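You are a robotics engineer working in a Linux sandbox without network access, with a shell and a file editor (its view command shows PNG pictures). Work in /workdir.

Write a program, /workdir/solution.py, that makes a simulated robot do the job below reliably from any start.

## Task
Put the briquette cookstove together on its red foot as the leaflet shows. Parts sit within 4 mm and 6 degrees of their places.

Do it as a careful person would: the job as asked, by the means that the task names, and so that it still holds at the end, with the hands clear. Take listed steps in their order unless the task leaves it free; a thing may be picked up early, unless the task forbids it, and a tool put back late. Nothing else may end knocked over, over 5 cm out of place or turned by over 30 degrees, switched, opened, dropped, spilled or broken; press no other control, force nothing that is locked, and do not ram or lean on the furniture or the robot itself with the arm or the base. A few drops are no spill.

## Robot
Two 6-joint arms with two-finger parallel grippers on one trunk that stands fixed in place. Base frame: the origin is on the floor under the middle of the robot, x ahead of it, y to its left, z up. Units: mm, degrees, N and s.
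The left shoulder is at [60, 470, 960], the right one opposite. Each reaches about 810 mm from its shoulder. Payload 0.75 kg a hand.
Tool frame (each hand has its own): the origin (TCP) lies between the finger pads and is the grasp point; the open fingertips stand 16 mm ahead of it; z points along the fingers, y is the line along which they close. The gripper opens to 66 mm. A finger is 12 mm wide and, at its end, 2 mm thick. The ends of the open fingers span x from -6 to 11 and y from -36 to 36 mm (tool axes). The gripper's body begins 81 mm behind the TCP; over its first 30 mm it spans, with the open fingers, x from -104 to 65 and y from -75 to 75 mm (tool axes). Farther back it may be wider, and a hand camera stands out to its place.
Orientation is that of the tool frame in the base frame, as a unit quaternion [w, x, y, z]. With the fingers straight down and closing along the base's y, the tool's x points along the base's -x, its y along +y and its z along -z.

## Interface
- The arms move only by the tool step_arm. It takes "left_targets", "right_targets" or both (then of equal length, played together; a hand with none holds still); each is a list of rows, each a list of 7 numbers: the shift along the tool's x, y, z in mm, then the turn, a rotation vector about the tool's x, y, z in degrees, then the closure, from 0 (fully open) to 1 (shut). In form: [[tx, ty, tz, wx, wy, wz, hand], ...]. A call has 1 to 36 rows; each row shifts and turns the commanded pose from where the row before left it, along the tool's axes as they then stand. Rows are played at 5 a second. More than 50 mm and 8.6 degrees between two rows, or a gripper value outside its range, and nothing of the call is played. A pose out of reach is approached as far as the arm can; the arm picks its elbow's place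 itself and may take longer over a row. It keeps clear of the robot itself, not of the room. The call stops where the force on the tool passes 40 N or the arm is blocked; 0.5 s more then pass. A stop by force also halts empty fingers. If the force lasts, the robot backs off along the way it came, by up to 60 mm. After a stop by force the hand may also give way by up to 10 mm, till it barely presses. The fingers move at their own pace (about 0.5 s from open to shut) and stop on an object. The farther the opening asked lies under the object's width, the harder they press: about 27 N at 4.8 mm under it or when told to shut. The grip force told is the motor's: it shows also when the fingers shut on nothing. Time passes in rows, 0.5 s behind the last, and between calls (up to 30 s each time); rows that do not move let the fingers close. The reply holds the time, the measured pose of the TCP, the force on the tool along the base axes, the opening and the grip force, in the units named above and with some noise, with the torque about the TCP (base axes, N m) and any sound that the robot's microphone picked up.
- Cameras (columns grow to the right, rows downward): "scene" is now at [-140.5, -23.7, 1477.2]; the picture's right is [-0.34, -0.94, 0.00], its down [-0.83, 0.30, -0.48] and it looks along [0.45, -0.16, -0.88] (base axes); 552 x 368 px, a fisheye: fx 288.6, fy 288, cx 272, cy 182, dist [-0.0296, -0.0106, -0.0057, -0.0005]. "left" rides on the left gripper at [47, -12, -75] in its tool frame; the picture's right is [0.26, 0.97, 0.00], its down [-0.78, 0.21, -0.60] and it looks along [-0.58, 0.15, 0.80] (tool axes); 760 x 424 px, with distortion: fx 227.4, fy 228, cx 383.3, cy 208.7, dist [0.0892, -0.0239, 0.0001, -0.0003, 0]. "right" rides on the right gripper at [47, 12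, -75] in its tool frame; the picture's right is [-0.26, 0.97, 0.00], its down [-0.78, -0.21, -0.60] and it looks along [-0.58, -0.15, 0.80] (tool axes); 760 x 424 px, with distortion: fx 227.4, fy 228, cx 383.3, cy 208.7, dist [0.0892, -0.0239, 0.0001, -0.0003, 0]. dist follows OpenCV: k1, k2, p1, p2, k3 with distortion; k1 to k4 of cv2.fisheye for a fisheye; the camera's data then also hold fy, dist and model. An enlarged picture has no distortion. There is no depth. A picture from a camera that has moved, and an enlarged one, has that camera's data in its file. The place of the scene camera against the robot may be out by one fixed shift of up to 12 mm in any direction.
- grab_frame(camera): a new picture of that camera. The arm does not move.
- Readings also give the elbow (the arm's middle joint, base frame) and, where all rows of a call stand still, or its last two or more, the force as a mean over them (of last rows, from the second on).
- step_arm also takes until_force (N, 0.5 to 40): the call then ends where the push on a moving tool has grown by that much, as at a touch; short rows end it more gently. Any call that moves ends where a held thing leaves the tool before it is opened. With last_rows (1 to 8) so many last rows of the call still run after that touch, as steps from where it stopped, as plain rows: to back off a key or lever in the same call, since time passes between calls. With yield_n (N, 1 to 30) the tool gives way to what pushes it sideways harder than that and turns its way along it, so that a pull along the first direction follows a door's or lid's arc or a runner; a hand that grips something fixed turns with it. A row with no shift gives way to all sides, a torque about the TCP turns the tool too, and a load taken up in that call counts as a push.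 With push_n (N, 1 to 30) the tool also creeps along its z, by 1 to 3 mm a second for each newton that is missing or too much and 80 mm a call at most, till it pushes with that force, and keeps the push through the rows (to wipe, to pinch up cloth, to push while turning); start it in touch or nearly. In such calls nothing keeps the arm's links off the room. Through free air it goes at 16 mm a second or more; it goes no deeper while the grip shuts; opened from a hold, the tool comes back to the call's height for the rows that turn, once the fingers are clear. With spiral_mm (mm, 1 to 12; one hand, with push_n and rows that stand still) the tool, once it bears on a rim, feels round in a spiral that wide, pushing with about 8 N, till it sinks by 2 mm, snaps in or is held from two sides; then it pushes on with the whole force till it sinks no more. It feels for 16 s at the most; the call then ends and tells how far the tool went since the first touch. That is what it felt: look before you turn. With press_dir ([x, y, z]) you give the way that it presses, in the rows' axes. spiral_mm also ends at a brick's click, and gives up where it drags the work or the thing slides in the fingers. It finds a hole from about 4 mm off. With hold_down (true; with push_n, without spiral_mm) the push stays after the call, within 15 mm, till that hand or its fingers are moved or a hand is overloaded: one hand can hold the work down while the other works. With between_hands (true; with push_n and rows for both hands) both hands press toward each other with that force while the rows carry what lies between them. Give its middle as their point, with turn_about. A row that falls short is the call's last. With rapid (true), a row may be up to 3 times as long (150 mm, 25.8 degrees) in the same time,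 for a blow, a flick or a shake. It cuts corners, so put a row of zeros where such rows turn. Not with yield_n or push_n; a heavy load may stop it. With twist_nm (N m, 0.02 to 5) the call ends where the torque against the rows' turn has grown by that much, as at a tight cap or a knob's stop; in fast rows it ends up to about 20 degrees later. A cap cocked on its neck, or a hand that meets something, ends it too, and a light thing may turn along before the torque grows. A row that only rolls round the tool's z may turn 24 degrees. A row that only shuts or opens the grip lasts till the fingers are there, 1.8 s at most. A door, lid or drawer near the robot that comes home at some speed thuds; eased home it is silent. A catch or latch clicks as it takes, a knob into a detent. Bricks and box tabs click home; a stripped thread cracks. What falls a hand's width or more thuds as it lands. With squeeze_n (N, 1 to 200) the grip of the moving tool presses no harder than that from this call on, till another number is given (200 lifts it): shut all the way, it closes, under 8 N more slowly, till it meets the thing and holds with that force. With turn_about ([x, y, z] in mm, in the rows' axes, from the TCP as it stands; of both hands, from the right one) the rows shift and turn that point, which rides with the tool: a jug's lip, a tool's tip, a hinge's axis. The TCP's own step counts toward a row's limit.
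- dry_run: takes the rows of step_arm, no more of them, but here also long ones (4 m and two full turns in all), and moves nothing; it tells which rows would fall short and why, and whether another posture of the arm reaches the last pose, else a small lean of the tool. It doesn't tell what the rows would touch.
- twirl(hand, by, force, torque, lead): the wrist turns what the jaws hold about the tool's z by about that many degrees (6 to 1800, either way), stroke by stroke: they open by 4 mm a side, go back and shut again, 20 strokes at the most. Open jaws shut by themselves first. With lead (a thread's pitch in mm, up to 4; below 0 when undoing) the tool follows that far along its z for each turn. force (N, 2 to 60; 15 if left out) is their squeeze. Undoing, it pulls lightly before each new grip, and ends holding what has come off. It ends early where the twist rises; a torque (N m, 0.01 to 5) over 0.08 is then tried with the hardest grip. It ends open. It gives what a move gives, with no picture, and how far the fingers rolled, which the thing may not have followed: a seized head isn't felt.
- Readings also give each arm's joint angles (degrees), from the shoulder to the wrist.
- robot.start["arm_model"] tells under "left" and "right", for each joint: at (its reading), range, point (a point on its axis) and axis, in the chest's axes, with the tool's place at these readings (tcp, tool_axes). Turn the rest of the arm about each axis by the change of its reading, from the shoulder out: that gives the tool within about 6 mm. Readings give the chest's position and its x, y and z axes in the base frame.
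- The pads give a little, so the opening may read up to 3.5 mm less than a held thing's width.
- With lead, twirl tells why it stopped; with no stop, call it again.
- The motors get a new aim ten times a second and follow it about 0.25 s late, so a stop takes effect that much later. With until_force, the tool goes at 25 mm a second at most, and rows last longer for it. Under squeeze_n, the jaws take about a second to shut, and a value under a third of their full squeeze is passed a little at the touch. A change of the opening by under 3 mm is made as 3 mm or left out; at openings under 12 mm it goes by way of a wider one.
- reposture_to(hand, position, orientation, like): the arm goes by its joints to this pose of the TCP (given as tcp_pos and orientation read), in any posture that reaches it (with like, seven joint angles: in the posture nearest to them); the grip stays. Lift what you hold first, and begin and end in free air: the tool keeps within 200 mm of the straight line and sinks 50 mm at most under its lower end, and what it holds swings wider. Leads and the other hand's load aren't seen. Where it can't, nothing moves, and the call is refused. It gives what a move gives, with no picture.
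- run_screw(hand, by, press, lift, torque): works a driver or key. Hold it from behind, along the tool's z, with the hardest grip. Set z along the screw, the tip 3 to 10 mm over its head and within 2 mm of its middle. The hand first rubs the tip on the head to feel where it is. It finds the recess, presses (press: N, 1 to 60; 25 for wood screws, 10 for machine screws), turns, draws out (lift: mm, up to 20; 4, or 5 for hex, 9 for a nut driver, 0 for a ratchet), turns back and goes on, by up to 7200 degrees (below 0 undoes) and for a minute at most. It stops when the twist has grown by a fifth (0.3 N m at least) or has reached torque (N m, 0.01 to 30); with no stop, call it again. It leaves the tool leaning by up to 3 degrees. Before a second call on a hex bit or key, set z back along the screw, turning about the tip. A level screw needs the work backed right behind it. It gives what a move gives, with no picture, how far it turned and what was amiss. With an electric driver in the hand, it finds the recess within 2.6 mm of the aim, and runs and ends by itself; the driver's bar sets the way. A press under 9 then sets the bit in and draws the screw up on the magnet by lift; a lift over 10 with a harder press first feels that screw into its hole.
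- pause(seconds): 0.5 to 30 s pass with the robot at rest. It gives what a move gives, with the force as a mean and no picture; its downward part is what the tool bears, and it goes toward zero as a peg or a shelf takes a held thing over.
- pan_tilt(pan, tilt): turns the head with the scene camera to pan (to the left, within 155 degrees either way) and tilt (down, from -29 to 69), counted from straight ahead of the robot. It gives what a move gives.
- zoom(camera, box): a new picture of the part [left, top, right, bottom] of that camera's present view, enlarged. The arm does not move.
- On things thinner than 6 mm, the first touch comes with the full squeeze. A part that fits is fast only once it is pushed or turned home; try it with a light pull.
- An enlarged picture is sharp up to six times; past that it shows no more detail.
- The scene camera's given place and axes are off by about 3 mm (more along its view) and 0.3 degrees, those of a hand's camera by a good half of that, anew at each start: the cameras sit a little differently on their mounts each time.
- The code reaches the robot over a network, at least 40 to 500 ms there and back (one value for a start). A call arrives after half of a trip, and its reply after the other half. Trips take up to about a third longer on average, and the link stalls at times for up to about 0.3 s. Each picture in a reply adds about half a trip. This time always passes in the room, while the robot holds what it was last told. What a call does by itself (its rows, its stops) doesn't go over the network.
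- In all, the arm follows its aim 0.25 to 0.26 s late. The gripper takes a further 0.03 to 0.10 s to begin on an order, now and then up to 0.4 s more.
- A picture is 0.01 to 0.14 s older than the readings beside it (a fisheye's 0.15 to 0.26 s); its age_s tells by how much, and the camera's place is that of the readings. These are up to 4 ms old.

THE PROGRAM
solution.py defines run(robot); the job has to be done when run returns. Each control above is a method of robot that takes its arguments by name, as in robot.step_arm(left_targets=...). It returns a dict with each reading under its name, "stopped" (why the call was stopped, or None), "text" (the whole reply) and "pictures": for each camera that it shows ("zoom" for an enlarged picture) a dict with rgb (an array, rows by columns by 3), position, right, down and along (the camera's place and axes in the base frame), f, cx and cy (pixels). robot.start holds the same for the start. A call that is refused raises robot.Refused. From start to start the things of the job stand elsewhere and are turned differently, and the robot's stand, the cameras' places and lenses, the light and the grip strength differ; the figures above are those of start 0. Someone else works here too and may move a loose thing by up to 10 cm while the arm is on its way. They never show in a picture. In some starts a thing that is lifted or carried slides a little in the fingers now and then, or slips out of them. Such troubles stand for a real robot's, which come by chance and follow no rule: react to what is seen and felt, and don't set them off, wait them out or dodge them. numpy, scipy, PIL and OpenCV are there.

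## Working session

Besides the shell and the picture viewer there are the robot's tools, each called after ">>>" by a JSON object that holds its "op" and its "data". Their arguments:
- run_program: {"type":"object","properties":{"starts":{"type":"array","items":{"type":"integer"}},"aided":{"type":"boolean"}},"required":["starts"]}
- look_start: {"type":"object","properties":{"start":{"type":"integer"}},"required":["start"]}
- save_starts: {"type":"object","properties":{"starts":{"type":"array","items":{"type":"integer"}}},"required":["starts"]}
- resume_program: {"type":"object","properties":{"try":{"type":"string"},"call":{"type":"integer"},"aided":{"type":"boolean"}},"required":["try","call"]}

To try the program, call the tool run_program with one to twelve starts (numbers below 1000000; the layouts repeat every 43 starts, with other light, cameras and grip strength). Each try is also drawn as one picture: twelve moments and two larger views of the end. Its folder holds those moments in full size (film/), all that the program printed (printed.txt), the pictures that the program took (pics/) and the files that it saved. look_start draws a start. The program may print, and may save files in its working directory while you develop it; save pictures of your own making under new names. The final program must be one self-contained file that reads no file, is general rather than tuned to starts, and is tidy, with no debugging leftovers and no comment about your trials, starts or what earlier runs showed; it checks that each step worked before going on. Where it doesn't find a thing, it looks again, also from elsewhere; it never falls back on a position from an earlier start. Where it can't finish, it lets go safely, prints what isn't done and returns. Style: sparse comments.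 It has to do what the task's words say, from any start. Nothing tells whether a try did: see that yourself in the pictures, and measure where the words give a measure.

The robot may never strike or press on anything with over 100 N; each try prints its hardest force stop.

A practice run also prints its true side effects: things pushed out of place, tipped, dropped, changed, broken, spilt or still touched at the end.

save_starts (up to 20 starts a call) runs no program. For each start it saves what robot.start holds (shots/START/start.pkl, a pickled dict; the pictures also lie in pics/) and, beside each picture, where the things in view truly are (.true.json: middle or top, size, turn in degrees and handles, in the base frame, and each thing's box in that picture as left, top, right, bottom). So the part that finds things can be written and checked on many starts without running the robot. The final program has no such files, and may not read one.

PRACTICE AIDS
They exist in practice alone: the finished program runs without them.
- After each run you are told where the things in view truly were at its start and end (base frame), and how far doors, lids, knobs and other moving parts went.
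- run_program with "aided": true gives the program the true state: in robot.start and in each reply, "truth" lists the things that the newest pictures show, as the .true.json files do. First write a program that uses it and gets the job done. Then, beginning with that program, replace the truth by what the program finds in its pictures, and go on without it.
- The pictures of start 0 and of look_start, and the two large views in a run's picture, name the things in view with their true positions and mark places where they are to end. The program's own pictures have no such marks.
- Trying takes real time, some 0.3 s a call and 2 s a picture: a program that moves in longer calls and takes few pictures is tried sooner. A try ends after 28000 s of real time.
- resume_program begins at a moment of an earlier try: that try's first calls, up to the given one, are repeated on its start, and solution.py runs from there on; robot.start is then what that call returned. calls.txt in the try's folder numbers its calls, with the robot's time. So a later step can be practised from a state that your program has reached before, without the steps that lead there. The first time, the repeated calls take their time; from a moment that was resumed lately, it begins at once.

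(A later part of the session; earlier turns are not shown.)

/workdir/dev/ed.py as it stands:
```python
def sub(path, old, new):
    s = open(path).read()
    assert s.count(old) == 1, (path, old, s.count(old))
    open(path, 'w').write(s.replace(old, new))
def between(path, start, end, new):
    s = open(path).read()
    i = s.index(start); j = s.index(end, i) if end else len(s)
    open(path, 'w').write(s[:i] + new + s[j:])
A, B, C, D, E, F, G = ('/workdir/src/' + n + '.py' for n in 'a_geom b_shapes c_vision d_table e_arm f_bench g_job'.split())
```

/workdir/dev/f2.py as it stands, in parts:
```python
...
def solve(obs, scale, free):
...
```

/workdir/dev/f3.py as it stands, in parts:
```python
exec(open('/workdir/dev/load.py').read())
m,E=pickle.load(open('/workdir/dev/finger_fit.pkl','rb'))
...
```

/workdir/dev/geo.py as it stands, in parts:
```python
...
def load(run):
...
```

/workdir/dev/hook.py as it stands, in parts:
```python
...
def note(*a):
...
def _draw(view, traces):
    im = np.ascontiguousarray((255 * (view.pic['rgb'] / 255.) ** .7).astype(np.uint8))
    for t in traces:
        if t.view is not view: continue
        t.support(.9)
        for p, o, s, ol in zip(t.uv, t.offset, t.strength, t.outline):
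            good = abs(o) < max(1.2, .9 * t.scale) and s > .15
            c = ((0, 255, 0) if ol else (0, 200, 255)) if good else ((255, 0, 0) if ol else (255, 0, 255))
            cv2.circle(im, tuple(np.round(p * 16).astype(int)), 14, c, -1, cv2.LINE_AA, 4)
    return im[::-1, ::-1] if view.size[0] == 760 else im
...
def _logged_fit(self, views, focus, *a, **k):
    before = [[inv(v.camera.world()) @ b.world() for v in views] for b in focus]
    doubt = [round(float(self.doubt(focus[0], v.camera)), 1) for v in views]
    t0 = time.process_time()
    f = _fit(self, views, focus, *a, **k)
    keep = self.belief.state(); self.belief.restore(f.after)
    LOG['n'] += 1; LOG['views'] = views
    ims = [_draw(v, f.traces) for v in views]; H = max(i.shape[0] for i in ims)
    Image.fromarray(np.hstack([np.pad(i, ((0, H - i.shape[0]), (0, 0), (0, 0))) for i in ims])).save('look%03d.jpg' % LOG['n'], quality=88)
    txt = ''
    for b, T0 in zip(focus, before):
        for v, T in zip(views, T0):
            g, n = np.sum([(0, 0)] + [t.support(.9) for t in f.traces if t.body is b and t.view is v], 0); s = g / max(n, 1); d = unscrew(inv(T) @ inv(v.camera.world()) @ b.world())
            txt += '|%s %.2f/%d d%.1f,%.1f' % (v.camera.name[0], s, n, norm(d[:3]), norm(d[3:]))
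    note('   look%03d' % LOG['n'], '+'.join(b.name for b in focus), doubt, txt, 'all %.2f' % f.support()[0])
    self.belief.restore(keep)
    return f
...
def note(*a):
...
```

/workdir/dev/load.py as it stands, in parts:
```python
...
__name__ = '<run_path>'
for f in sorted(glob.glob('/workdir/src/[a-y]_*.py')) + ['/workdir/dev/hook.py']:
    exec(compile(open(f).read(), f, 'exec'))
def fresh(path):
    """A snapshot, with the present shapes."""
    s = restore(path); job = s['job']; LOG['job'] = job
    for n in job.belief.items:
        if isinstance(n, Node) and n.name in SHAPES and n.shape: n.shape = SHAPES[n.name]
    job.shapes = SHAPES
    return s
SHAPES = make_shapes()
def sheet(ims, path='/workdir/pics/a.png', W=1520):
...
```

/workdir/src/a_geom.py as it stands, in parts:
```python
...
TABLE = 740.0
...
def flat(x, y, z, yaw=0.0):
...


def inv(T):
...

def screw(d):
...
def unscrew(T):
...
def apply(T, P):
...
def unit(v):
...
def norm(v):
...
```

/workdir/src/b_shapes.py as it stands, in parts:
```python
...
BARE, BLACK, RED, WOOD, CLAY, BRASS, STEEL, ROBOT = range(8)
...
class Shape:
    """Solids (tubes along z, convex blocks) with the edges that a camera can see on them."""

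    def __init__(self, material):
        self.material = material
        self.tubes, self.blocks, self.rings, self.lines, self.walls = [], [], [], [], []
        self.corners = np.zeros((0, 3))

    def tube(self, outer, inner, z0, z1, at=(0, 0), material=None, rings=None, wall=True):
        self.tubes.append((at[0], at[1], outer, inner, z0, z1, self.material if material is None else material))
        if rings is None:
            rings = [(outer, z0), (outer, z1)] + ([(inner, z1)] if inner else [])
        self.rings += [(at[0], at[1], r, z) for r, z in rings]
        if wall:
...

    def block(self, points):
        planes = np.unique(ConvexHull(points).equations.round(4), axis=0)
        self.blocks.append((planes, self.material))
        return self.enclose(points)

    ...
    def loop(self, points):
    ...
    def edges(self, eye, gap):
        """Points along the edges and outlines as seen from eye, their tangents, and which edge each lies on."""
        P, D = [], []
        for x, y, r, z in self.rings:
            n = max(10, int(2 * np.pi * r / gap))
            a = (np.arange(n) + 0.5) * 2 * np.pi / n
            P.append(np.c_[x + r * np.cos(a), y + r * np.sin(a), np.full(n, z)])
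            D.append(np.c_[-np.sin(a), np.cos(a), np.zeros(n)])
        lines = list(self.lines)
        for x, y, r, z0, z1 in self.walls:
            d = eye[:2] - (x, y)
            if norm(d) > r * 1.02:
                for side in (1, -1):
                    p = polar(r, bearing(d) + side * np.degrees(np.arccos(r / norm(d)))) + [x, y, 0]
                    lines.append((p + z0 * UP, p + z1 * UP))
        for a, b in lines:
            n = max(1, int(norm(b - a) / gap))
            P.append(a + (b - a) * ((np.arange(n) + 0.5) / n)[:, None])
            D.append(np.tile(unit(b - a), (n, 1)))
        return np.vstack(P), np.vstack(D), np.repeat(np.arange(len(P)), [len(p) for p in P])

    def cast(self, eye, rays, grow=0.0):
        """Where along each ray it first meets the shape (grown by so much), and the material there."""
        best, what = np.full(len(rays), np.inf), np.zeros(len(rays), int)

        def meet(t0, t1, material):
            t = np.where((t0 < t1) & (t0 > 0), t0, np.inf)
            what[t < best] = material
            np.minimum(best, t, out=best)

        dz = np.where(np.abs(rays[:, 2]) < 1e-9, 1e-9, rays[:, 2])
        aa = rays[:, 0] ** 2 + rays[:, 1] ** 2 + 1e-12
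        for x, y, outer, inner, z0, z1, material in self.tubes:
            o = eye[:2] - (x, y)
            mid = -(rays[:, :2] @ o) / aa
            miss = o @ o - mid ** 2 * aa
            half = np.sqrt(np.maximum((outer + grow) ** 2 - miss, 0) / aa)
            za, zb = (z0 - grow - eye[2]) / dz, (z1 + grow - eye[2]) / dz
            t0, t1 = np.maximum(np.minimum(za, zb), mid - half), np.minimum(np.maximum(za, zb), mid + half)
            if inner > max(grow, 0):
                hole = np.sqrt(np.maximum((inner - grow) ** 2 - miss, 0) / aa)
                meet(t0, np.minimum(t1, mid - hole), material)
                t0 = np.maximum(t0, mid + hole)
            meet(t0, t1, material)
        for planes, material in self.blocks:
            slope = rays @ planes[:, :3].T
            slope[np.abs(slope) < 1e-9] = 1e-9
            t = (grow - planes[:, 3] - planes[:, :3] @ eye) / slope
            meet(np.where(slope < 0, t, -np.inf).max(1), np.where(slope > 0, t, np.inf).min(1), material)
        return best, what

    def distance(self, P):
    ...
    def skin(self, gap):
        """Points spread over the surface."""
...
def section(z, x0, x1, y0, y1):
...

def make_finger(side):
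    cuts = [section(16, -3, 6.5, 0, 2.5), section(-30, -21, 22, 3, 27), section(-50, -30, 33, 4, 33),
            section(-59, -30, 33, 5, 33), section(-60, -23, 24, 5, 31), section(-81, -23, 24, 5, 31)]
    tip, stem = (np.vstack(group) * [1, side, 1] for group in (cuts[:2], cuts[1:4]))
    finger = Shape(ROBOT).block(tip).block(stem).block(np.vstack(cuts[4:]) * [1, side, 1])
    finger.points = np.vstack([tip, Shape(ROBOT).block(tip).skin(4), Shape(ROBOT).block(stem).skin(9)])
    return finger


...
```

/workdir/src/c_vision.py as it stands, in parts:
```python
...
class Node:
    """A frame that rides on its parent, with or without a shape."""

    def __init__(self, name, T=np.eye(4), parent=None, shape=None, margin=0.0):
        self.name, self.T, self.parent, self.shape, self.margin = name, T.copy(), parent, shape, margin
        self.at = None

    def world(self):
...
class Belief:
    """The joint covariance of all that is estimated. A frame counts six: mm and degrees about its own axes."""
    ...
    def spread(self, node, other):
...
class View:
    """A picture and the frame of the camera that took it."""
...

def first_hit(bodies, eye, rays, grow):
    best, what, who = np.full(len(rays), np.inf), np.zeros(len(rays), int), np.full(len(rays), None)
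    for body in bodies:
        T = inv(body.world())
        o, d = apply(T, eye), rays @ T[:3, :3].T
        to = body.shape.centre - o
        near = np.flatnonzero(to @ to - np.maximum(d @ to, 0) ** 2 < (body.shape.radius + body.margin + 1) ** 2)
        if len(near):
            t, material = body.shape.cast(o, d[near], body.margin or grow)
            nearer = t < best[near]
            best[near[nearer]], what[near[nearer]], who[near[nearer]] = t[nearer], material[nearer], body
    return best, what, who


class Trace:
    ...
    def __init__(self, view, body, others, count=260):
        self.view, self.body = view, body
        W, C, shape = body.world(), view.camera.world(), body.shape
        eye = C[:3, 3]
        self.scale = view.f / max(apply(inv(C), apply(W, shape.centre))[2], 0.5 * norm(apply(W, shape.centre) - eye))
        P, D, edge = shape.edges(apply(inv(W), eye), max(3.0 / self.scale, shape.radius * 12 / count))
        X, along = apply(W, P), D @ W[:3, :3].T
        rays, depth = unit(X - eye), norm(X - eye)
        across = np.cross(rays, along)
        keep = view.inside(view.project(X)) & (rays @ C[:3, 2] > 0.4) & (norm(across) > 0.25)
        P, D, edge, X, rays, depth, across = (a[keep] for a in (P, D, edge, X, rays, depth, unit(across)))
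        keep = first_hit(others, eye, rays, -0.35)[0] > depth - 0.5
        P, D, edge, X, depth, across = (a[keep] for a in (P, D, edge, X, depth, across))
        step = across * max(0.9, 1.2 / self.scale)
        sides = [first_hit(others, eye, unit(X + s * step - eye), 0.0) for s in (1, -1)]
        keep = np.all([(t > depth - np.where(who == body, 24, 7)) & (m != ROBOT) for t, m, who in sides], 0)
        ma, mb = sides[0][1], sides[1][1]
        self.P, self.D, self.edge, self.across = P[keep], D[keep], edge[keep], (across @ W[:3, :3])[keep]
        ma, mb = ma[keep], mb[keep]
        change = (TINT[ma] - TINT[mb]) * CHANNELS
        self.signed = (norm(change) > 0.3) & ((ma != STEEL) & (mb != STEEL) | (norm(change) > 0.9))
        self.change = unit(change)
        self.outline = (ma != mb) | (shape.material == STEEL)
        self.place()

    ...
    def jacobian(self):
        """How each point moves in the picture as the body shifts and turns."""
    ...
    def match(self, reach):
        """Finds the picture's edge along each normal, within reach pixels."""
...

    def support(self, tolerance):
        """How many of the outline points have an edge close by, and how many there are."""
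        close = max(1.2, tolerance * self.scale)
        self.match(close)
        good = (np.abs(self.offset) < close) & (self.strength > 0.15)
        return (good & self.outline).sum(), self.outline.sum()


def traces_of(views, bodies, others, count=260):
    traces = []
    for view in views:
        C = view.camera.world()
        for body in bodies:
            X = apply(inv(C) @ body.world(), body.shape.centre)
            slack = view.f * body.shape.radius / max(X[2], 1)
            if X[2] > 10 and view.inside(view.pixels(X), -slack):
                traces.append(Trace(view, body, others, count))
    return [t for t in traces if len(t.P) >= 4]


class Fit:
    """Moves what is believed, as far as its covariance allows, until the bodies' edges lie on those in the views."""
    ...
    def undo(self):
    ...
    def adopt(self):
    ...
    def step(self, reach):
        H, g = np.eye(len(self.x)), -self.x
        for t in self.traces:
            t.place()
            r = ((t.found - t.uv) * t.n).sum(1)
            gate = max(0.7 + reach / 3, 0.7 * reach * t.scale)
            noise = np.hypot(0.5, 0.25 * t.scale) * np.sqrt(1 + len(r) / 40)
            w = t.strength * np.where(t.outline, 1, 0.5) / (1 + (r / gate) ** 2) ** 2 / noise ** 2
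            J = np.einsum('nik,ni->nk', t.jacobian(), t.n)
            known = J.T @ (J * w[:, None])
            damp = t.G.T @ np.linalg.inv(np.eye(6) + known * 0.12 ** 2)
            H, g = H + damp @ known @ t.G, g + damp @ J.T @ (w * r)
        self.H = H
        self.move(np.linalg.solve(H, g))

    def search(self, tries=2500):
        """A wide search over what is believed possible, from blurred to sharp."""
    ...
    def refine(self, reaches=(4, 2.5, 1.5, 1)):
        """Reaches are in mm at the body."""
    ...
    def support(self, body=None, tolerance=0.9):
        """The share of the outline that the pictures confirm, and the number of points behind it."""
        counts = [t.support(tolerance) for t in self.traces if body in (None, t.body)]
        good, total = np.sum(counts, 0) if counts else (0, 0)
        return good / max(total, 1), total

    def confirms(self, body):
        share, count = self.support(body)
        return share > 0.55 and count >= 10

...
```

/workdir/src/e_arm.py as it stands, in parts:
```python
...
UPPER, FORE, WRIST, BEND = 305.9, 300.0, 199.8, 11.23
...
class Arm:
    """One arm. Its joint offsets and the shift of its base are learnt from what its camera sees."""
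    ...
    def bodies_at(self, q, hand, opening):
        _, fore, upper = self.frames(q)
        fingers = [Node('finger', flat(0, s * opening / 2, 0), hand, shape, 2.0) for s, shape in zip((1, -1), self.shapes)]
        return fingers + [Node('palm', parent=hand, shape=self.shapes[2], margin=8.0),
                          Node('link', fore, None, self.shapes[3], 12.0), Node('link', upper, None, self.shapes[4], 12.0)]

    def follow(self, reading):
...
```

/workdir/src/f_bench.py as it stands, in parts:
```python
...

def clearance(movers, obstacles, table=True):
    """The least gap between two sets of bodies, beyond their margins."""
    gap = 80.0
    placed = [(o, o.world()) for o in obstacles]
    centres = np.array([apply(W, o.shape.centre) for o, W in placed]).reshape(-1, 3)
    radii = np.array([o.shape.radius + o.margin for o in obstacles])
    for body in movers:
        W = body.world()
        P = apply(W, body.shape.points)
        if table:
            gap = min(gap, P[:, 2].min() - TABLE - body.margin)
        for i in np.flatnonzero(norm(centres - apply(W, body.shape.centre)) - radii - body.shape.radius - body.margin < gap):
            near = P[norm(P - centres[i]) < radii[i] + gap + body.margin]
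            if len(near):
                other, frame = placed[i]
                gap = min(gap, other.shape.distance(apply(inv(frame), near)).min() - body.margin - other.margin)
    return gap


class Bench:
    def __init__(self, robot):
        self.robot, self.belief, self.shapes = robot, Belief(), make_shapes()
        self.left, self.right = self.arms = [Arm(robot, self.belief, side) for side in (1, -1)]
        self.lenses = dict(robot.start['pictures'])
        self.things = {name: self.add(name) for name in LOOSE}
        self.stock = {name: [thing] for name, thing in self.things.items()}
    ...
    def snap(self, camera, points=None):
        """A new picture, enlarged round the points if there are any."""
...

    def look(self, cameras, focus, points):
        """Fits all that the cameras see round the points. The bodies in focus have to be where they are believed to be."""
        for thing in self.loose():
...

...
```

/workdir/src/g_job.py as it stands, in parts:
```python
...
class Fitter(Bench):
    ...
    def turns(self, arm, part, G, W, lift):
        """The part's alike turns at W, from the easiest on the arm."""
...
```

View /workdir/pics/a.png

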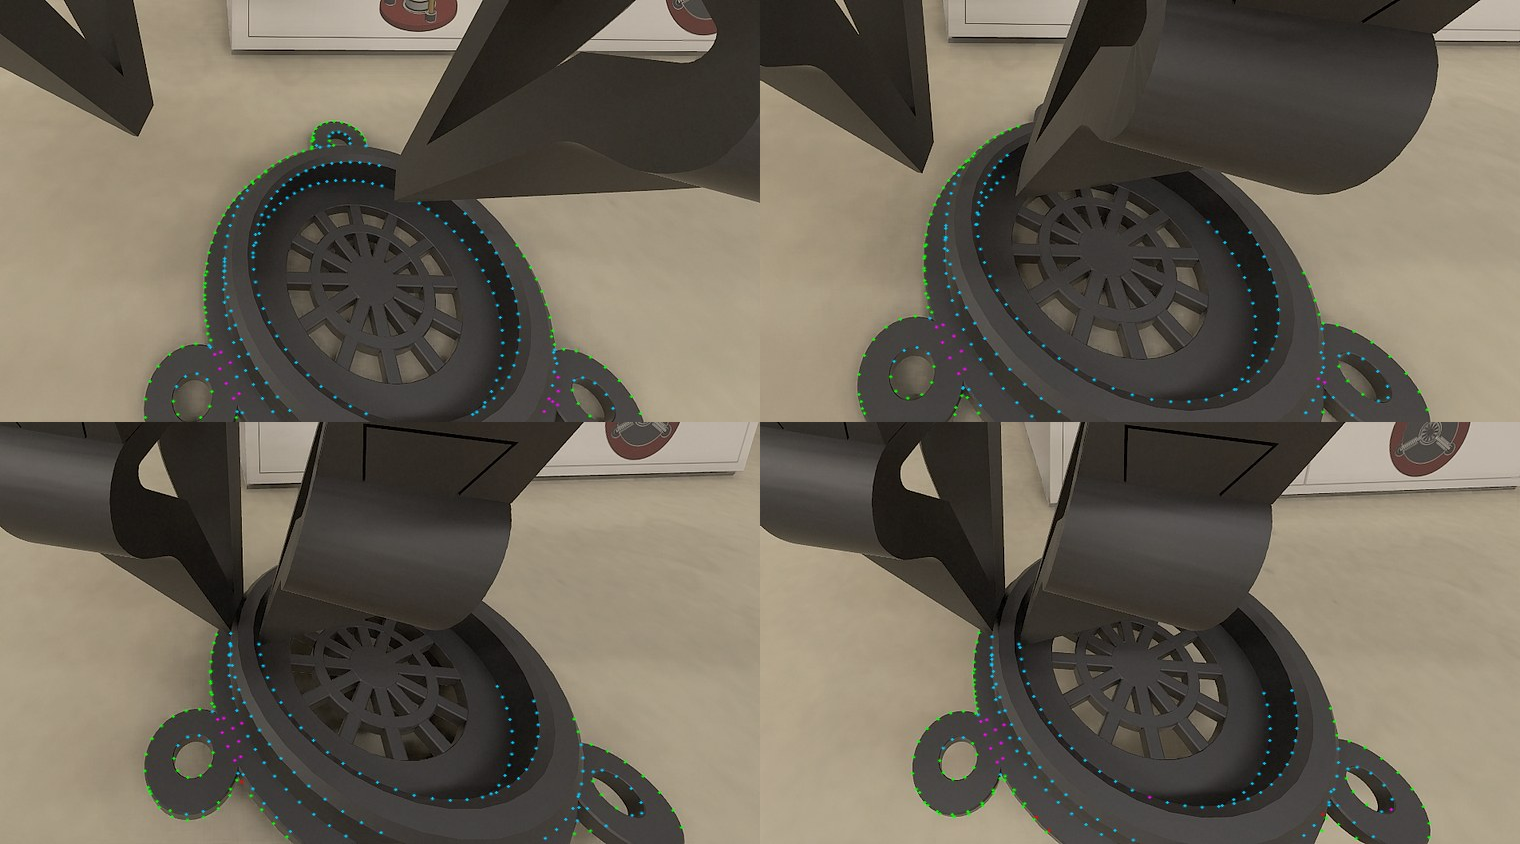

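```bash
cd /workdir && cat > /tmp/e1.py <<'EOF'
exec(open('/workdir/dev/ed.py').read())
sub(B, '''    """Solids (tubes along z, convex blocks) with the edges that a camera can see on them."""

    def __init__(self, material):
        self.material = material
''', '''    """Solids (tubes along z, convex blocks) with the edges that a camera can see on them. Rough ones have a margin."""

    def __init__(self, material, margin=0.0):
        self.material, self.margin = material, margin
''')
sub(B, '''    def block(self, points):
        planes = np.unique(ConvexHull(points).equations.round(4), axis=0)
        self.blocks.append((planes, self.material))
''', '''    def block(self, points, material=None):
        planes = np.unique(ConvexHull(points).equations.round(4), axis=0)
        self.blocks.append((planes, self.material if material is None else material))
''')
sub(B, '''    def cast(self, eye, rays, grow=0.0):
        """Where along each ray it first meets the shape (grown by so much), and the material there."""
''', '''    def cast(self, eye, rays, swell=0.0):
        """Where along each ray it first meets the shape (swollen by so much), and the material there."""
''')
sub(B, '''            o = eye[:2] - (x, y)
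            mid =''', '''            o, grow = eye[:2] - (x, y), self.margin if material == ROBOT else swell
            mid =''')
sub(B, '''            slope = rays @ planes[:, :3].T
''', '''            slope, grow = rays @ planes[:, :3].T, self.margin if material == ROBOT else swell
''')
between(B, 'def make_finger(side):', None, '''TIP = np.array([3.3, 0, 17.2])


def make_finger(side):
    """Only the pointed end is true to shape; it shows as a black part does."""
    end, neck, *stem = (np.multiply(section(*cut), (1, side, 1)) for cut in (
        (TIP[2], TIP[0] - 5, TIP[0] + 5, -0.1, 1.5), (-30, -18.6, 17.2, 4.5, 23.5),
        (-31, -18, 17, 5.8, 24), (-38, -22, 27, 6.5, 27), (-50, -30, 33, 7.7, 33), (-59, -30, 33, 8.5, 33),
        (-60, -23, 24, 8, 31), (-81, -23, 24, 8, 31)))
    finger = Shape(BLACK, 2.0).block(np.vstack([end, neck])).loop(end[[0, 1, 3, 2]])
    finger.lines += zip(end, neck)
    finger.points = np.vstack([end, neck, finger.skin(4), Shape(ROBOT).block(np.vstack(stem[:4])).skin(9)])
    return finger.block(np.vstack(stem[:4]), ROBOT).block(np.vstack(stem[4:]), ROBOT)


def make_palm(side):
    palm = Shape(ROBOT, 8.0)
    for z0, z1, *rest in ((-81, -113, -24, 24, -78, 78), (-113, -220, -30, 30, -30, 30), (-88, -140, -106, -58, -23, 23),
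                          (-115, -145, -60, -30, -15, 15), (-72, -100, 42, 67, *sorted((-side * 2, -side * 26)))):
        palm.block(np.array(section(z0, *rest) + section(z1, *rest)))
    palm.points = np.vstack([palm.corners, palm.skin(16)])
    return palm


def make_link(length, radius):
    link = Shape(ROBOT, 12.0).tube(radius, 0, -20, length + 20)
    link.points = link.skin(30)
    return link
''')
sub(C, '''    def __init__(self, name, T=np.eye(4), parent=None, shape=None, margin=0.0):
        self.name, self.T, self.parent, self.shape, self.margin = name, T.copy(), parent, shape, margin
''', '''    def __init__(self, name, T=np.eye(4), parent=None, shape=None):
        self.name, self.T, self.parent, self.shape = name, T.copy(), parent, shape
''')
sub(C, 'def first_hit(bodies, eye, rays, grow):', 'def first_hit(bodies, eye, rays, swell):')
sub(C, '(body.shape.radius + body.margin + 1)', '(body.shape.radius + body.shape.margin + 1)')
sub(C, 'body.shape.cast(o, d[near], body.margin or grow)', 'body.shape.cast(o, d[near], swell)')
sub(C, '''        P, D, edge = shape.edges(''', '''        P, D = shape.edges(''')
sub(C, '''        P, D, edge, X, rays, depth, across = (a[keep] for a in (P, D, edge, X, rays, depth, unit(across)))''', '''        P, D, X, rays, depth, across = (a[keep] for a in (P, D, X, rays, depth, unit(across)))''')
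sub(C, '''        P, D, edge, X, depth, across = (a[keep] for a in (P, D, edge, X, depth, across))''', '''        P, D, X, depth, across = (a[keep] for a in (P, D, X, depth, across))''')
sub(C, '''        self.P, self.D, self.edge, self.across = P[keep], D[keep], edge[keep], (across @ W[:3, :3])[keep]''', '''        self.P, self.D, self.across = P[keep], D[keep], (across @ W[:3, :3])[keep]''')
sub(B, '''        """Points along the edges and outlines as seen from eye, their tangents, and which edge each lies on."""''', '''        """Points along the edges and outlines as seen from eye, and their tangents."""''')
sub(B, '''        return np.vstack(P), np.vstack(D), np.repeat(np.arange(len(P)), [len(p) for p in P])''', '''        return np.vstack(P), np.vstack(D)''')
between(C, '''    def support(self, tolerance):''', 'def traces_of', '''    def confirmed(self, tolerance):
        """Which of the points have an edge close by."""
        close = max(1.2, tolerance * self.scale)
        self.match(close)
        return (np.abs(self.offset) < close) & (self.strength > 0.15)

    def leverage(self):
        """How far each point moves across its edge as the body shifts and turns."""
        return np.einsum('nik,ni->nk', self.jacobian(), self.n)


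''')
sub(C, '''            J = np.einsum('nik,ni->nk', t.jacobian(), t.n)
''', '''            J = t.leverage()
''')
between(C, '''        counts = [t.support(tolerance)''', '    def confirms', '''        good = np.concatenate([[], *(t.confirmed(tolerance)[t.outline] for t in self.traces if body in (None, t.body))])
        return good.sum() / max(len(good), 1), len(good)

    def firmness(self, body):
        """The same share for that motion of the body which the pictures rule out the least."""
        sure = told = np.diag(np.repeat([1, np.radians(body.shape.radius) ** 2], 3))
        for t in self.traces:
            if t.body is body:
                good, J = t.confirmed(0.9), t.leverage() * np.where(t.outline, 1, 0.5)[:, None] / t.scale
                sure, told = sure + J[good].T @ J[good], told + J.T @ J
        return np.linalg.eigvals(np.linalg.solve(told, sure)).real.min()

''')
sub(E, '''        fingers = [Node('finger', flat(0, s * opening / 2, 0), hand, shape, 2.0) for s, shape in zip((1, -1), self.shapes)]
        return fingers + [Node('palm', parent=hand, shape=self.shapes[2], margin=8.0),
                          Node('link', fore, None, self.shapes[3], 12.0), Node('link', upper, None, self.shapes[4], 12.0)]
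''', '''        frames = flat(0, opening / 2, 0), flat(0, -opening / 2, 0), np.eye(4), fore, upper
        return [Node(self.name, *body) for body in zip(frames, (hand, hand, hand, None, None), self.shapes)]
''')
between(F, 'def clearance(', 'class Bench', '''def clearance(movers, obstacles, table=True):
    """The least gap between two sets of bodies, beyond their margins."""
    gap = 80.0
    placed = [(o.shape, o.world()) for o in obstacles]
    centres = np.array([apply(W, shape.centre) for shape, W in placed]).reshape(-1, 3)
    radii = np.array([shape.radius + shape.margin for shape, _ in placed])
    for shape, W in ((body.shape, body.world()) for body in movers):
        P = apply(W, shape.points)
        if table:
            gap = min(gap, P[:, 2].min() - TABLE - shape.margin)
        for i in np.flatnonzero(norm(centres - apply(W, shape.centre)) - radii - shape.radius - shape.margin < gap):
            near = P[norm(P - centres[i]) < radii[i] + gap + shape.margin]
            if len(near):
                other, frame = placed[i]
                gap = min(gap, other.distance(apply(inv(frame), near)).min() - shape.margin - other.margin)
    return gap


''')
sub(F, '''    def look(self, cameras, focus, points):''', '''    def gauge(self, arm):
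        """Finds the fingertips in the hand's own picture, till it is known how the camera sits."""
        if self.belief.spread(arm.camera, arm.hand)[:3].max() > 0.6:
            view, bodies = self.snap(arm.camera), arm.bodies()
            fit = Fit(self.belief, [view], bodies[:2], self.parts + bodies).search().refine()
            seen = min(fit.support(finger)[0] for finger in bodies[:2]) > 0.7
            fit.undo()
            if seen:
                fit.adopt()
            note('gauge', arm.name, seen, unscrew(inv(arm.mount) @ arm.camera.T), self.belief.spread(arm.camera, arm.hand) * 10)

    def look(self, cameras, focus, points):''')
H='/workdir/dev/hook.py'
sub(H, '''        t.support(.9)
''', '''        t.confirmed(.9)
''')
sub(H, '''[t.support(.9) for t in f.traces''', '''[((t.confirmed(.9) & t.outline).sum(), t.outline.sum()) for t in f.traces''')
sub(H, ''''all %.2f' % f.support()[0])''', ''''all %.2f' % f.support()[0], 'firm', ' '.join('%.2f' % f.firmness(b) for b in focus))''')
sub('/workdir/dev/load.py', '''    job.shapes = SHAPES
''', '''    job.shapes = SHAPES; job.leaflet.shape.margin = 0
    for a in job.arms: a.shapes = make_finger(1), make_finger(-1), make_palm(a.side), make_link(FORE, 38), make_link(UPPER, 38)
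''')
EOF
python /tmp/e1.py && cat > dev/g1.py <<'EOF'
exec(open('/workdir/dev/load.py').read())
np.set_printoptions(precision=2)
m,E=pickle.load(open('/workdir/dev/finger_fit.pkl','rb')); K={s:i for i,s in enumerate((17,0,1,2,3,4,5,6))}
ims=[]
for s in range(30):
    class R: start=pickle.load(open('/workdir/shots/%d/start.pkl'%s,'rb'))
    bel=Belief()
    for side in (1,-1):
        arm=Arm(R,bel,side); view=View(R.start['pictures'][arm.name],arm.camera); bodies=arm.bodies(); t0=time.time()
        fit=Fit(bel,[view],bodies[:2],bodies).search().refine()
        sup=[fit.support(f) for f in bodies[:2]]
        if min(a for a,_ in sup)<.85 or s==17: ims.append(_draw(view,fit.traces))
        fit.undo().adopt()
        print(s,arm.name[0],'%.2f/%d %.2f/%d'%(*sup[0],*sup[1]),apply(inv(arm.camera.T),TIP)-apply(inv(arm.mount),TIP),bel.spread(arm.camera,arm.hand)[:3],
              apply(inv(arm.mount@screw(E[2*K[s]+(side<0)])),TIP)-apply(inv(arm.mount),TIP) if s in K else '','%.2fs'%(time.time()-t0))
sheet(ims[:8])
EOF
python dev/g1.py
```

```text
0 l 1.00/40 1.00/36 [ 0.23  0.35 -3.26] [0.4  0.36 0.47] [ 0.33  0.17 -2.72] 0.11s
0 r 0.94/36 1.00/40 [ 1.4  -0.32 -2.57] [0.4  0.37 0.48] [ 1.61 -0.66 -1.74] 0.13s
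1 l 1.00/40 0.86/35 [-2.21  0.01  0.19] [0.41 0.39 0.51] [-2.19 -0.19  0.82] 0.11s
1 r 0.97/36 1.00/40 [-1.   -1.72 -4.35] [0.4  0.36 0.47] [-0.88 -1.74 -4.06] 0.07s
2 l 1.00/40 0.89/37 [-1.65 -2.02 -3.15] [0.4  0.37 0.48] [-1.66 -2.08 -2.83] 0.06s
2 r 1.00/34 0.97/39 [-0.27 -0.11  0.7 ] [0.42 0.38 0.5 ] [-0.14 -0.29  1.53] 0.06s
3 l 1.00/40 0.91/34 [0.94 2.2  0.88] [0.42 0.38 0.52] [0.97 2.04 1.56] 0.06s
3 r 1.00/34 0.97/39 [1.1  0.02 0.99] [0.42 0.39 0.49] [ 1.25 -0.04  1.49] 0.06s
4 l 1.00/41 1.00/36 [ 0.42  2.4  -2.78] [0.4  0.36 0.48] [ 0.44  2.13 -1.95] 0.06s
4 r 0.97/35 1.00/39 [-0.6  -0.44 -1.18] [0.41 0.39 0.49] [-0.46 -0.42 -0.99] 0.06s
5 l 1.00/39 1.00/35 [-0.04  0.14  0.9 ] [0.41 0.37 0.48] [ 0.01 -0.05  1.76] 0.06s
5 r 1.00/34 0.97/40 [-3.09  2.04 -1.15] [0.41 0.37 0.49] [-2.96  1.81 -0.47] 0.06s
6 l 1.00/39 0.86/35 [0.54 1.35 0.76] [0.42 0.39 0.49] [0.53 1.33 1.45] 0.06s
6 r 1.00/34 1.00/40 [-1.42  1.3   2.11] [0.42 0.38 0.49] [-1.35  1.12  2.91] 0.07s
7 l 1.00/41 1.00/37 [ 0.04 -1.37 -6.35] [0.39 0.36 0.46]  0.06s
7 r 0.97/34 0.97/40 [ 0.32  0.44 -0.75] [0.41 0.39 0.49]  0.06s
8 l 1.00/39 1.00/35 [-1.91 -2.14  0.53] [0.41 0.38 0.48]  0.06s
8 r 1.00/34 1.00/39 [-0.36  0.42  2.4 ] [0.42 0.39 0.49]  0.06s
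9 l 1.00/41 1.00/36 [ 0.58  1.1  -3.48] [0.4  0.36 0.47]  0.06s
9 r 1.00/38 1.00/39 [ 2.18 -0.9  -4.24] [0.4  0.36 0.47]  0.06s
10 l 1.00/39 0.89/37 [-2.58 -0.39 -2.8 ] [0.4  0.37 0.5 ]  0.06s
10 r 0.97/35 0.88/40 [ 0.32  0.8  -2.03] [0.41 0.39 0.49]  0.06s
11 l 1.00/41 1.00/35 [ 0.96  0.82 -3.69] [0.4  0.36 0.47]  0.06s
11 r 1.00/34 1.00/39 [-1.83  1.2   1.4 ] [0.42 0.38 0.49]  0.06s
12 l 1.00/40 1.00/34 [2.18 0.96 0.9 ] [0.41 0.37 0.49]  0.06s
12 r 1.00/38 1.00/39 [ 0.93  1.04 -2.95] [0.4  0.36 0.47]  0.06s
13 l 0.98/41 0.82/34 [ 1.92  0.95 -1.77] [0.41 0.38 0.48]  0.07s
13 r 0.94/35 1.00/40 [-0.9  -0.73 -1.44] [0.41 0.38 0.49]  0.06s
14 l 1.00/41 0.89/35 [ 1.42 -0.46 -3.09] [0.4  0.37 0.49]  0.05s
14 r 1.00/35 1.00/40 [-0.29  2.12  0.37] [0.41 0.38 0.48]  0.06s
15 l 1.00/39 0.89/35 [-0.96 -2.33  1.3 ] [0.41 0.4  0.52]  0.06s
15 r 1.00/35 1.00/39 [1.79 1.22 1.09] [0.41 0.37 0.48]  0.06s
16 l 1.00/40 1.00/35 [ 0.97 -0.23  0.3 ] [0.41 0.37 0.48]  0.06s
16 r 1.00/36 1.00/40 [-0.15  2.22 -1.58] [0.41 0.37 0.48]  0.06s
17 l 1.00/40 1.00/35 [-0.73 -3.7   1.21] [0.41 0.38 0.49] [-0.72 -3.84  1.95] 0.07s
17 r 1.00/35 0.97/39 [1.15 0.93 0.57] [0.42 0.38 0.49] [1.31 0.72 1.12] 0.07s
18 l 1.00/39 1.00/35 [-1.08  1.45 -0.21] [0.4  0.36 0.47]  0.05s
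18 r 1.00/34 1.00/41 [-3.   -0.5  -1.15] [0.41 0.38 0.49]  0.06s
19 l 1.00/40 0.86/35 [-0.77  0.87  0.01] [0.41 0.38 0.52]  0.06s
19 r 1.00/35 1.00/40 [ 0.41  2.15 -1.57] [0.41 0.38 0.48]  0.06s
20 l 1.00/40 0.86/37 [-1.96 -1.75 -3.16] [0.4  0.37 0.49]  0.06s
20 r 1.00/35 0.95/41 [ 0.27  0.43 -2.09] [0.41 0.38 0.49]  0.06s
21 l 1.00/40 0.94/36 [-0.39  2.45 -3.39] [0.41 0.36 0.48]  0.05s
21 r 1.00/34 0.95/40 [ 0.04 -0.26  0.6 ] [0.42 0.4  0.49]  0.05s
22 l 0.95/41 1.00/35 [ 1.14  0.13 -3.71] [0.4  0.36 0.47]  0.06s
22 r 1.00/35 1.00/40 [-0.54  0.86 -1.9 ] [0.4  0.37 0.47]  0.06s
23 l 1.00/39 0.77/35 [-1.03  1.32  0.14] [0.41 0.38 0.51]  0.06s
23 r 1.00/36 1.00/40 [-0.78  0.34 -4.08] [0.4  0.36 0.47]  0.06s
24 l 1.00/40 1.00/36 [-0.99  0.23 -0.52] [0.41 0.37 0.48]  0.06s
24 r 1.00/35 1.00/40 [ 0.16  0.84 -0.66] [0.41 0.38 0.48]  0.06s
25 l 1.00/40 1.00/35 [-1.4  -0.92 -1.05] [0.41 0.38 0.48]  0.06s
25 r 1.00/35 1.00/41 [-0.27 -0.04 -1.62] [0.41 0.37 0.48]  0.06s
26 l 1.00/39 1.00/37 [-2.96 -0.02 -2.01] [0.41 0.37 0.48]  0.06s
26 r 1.00/35 0.90/41 [-0.83  0.96 -2.95] [0.41 0.37 0.49]  0.05s
27 l 1.00/40 1.00/35 [-0.61  2.33  1.03] [0.41 0.37 0.48]  0.06s
27 r 0.97/34 1.00/40 [-0.42 -1.41 -0.98] [0.41 0.38 0.49]  0.05s
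28 l 1.00/41 1.00/35 [ 2.06 -0.45 -3.6 ] [0.4  0.37 0.47]  0.06s
28 r 1.00/34 0.95/40 [ 0.15  1.57 -0.09] [0.42 0.38 0.49]  0.06s
29 l 1.00/41 1.00/35 [ 2.1   1.87 -2.68] [0.4  0.36 0.47]  0.06s
29 r 0.89/36 0.85/40 [-0.24  1.21 -2.02] [0.41 0.37 0.5 ]  0.06s
```

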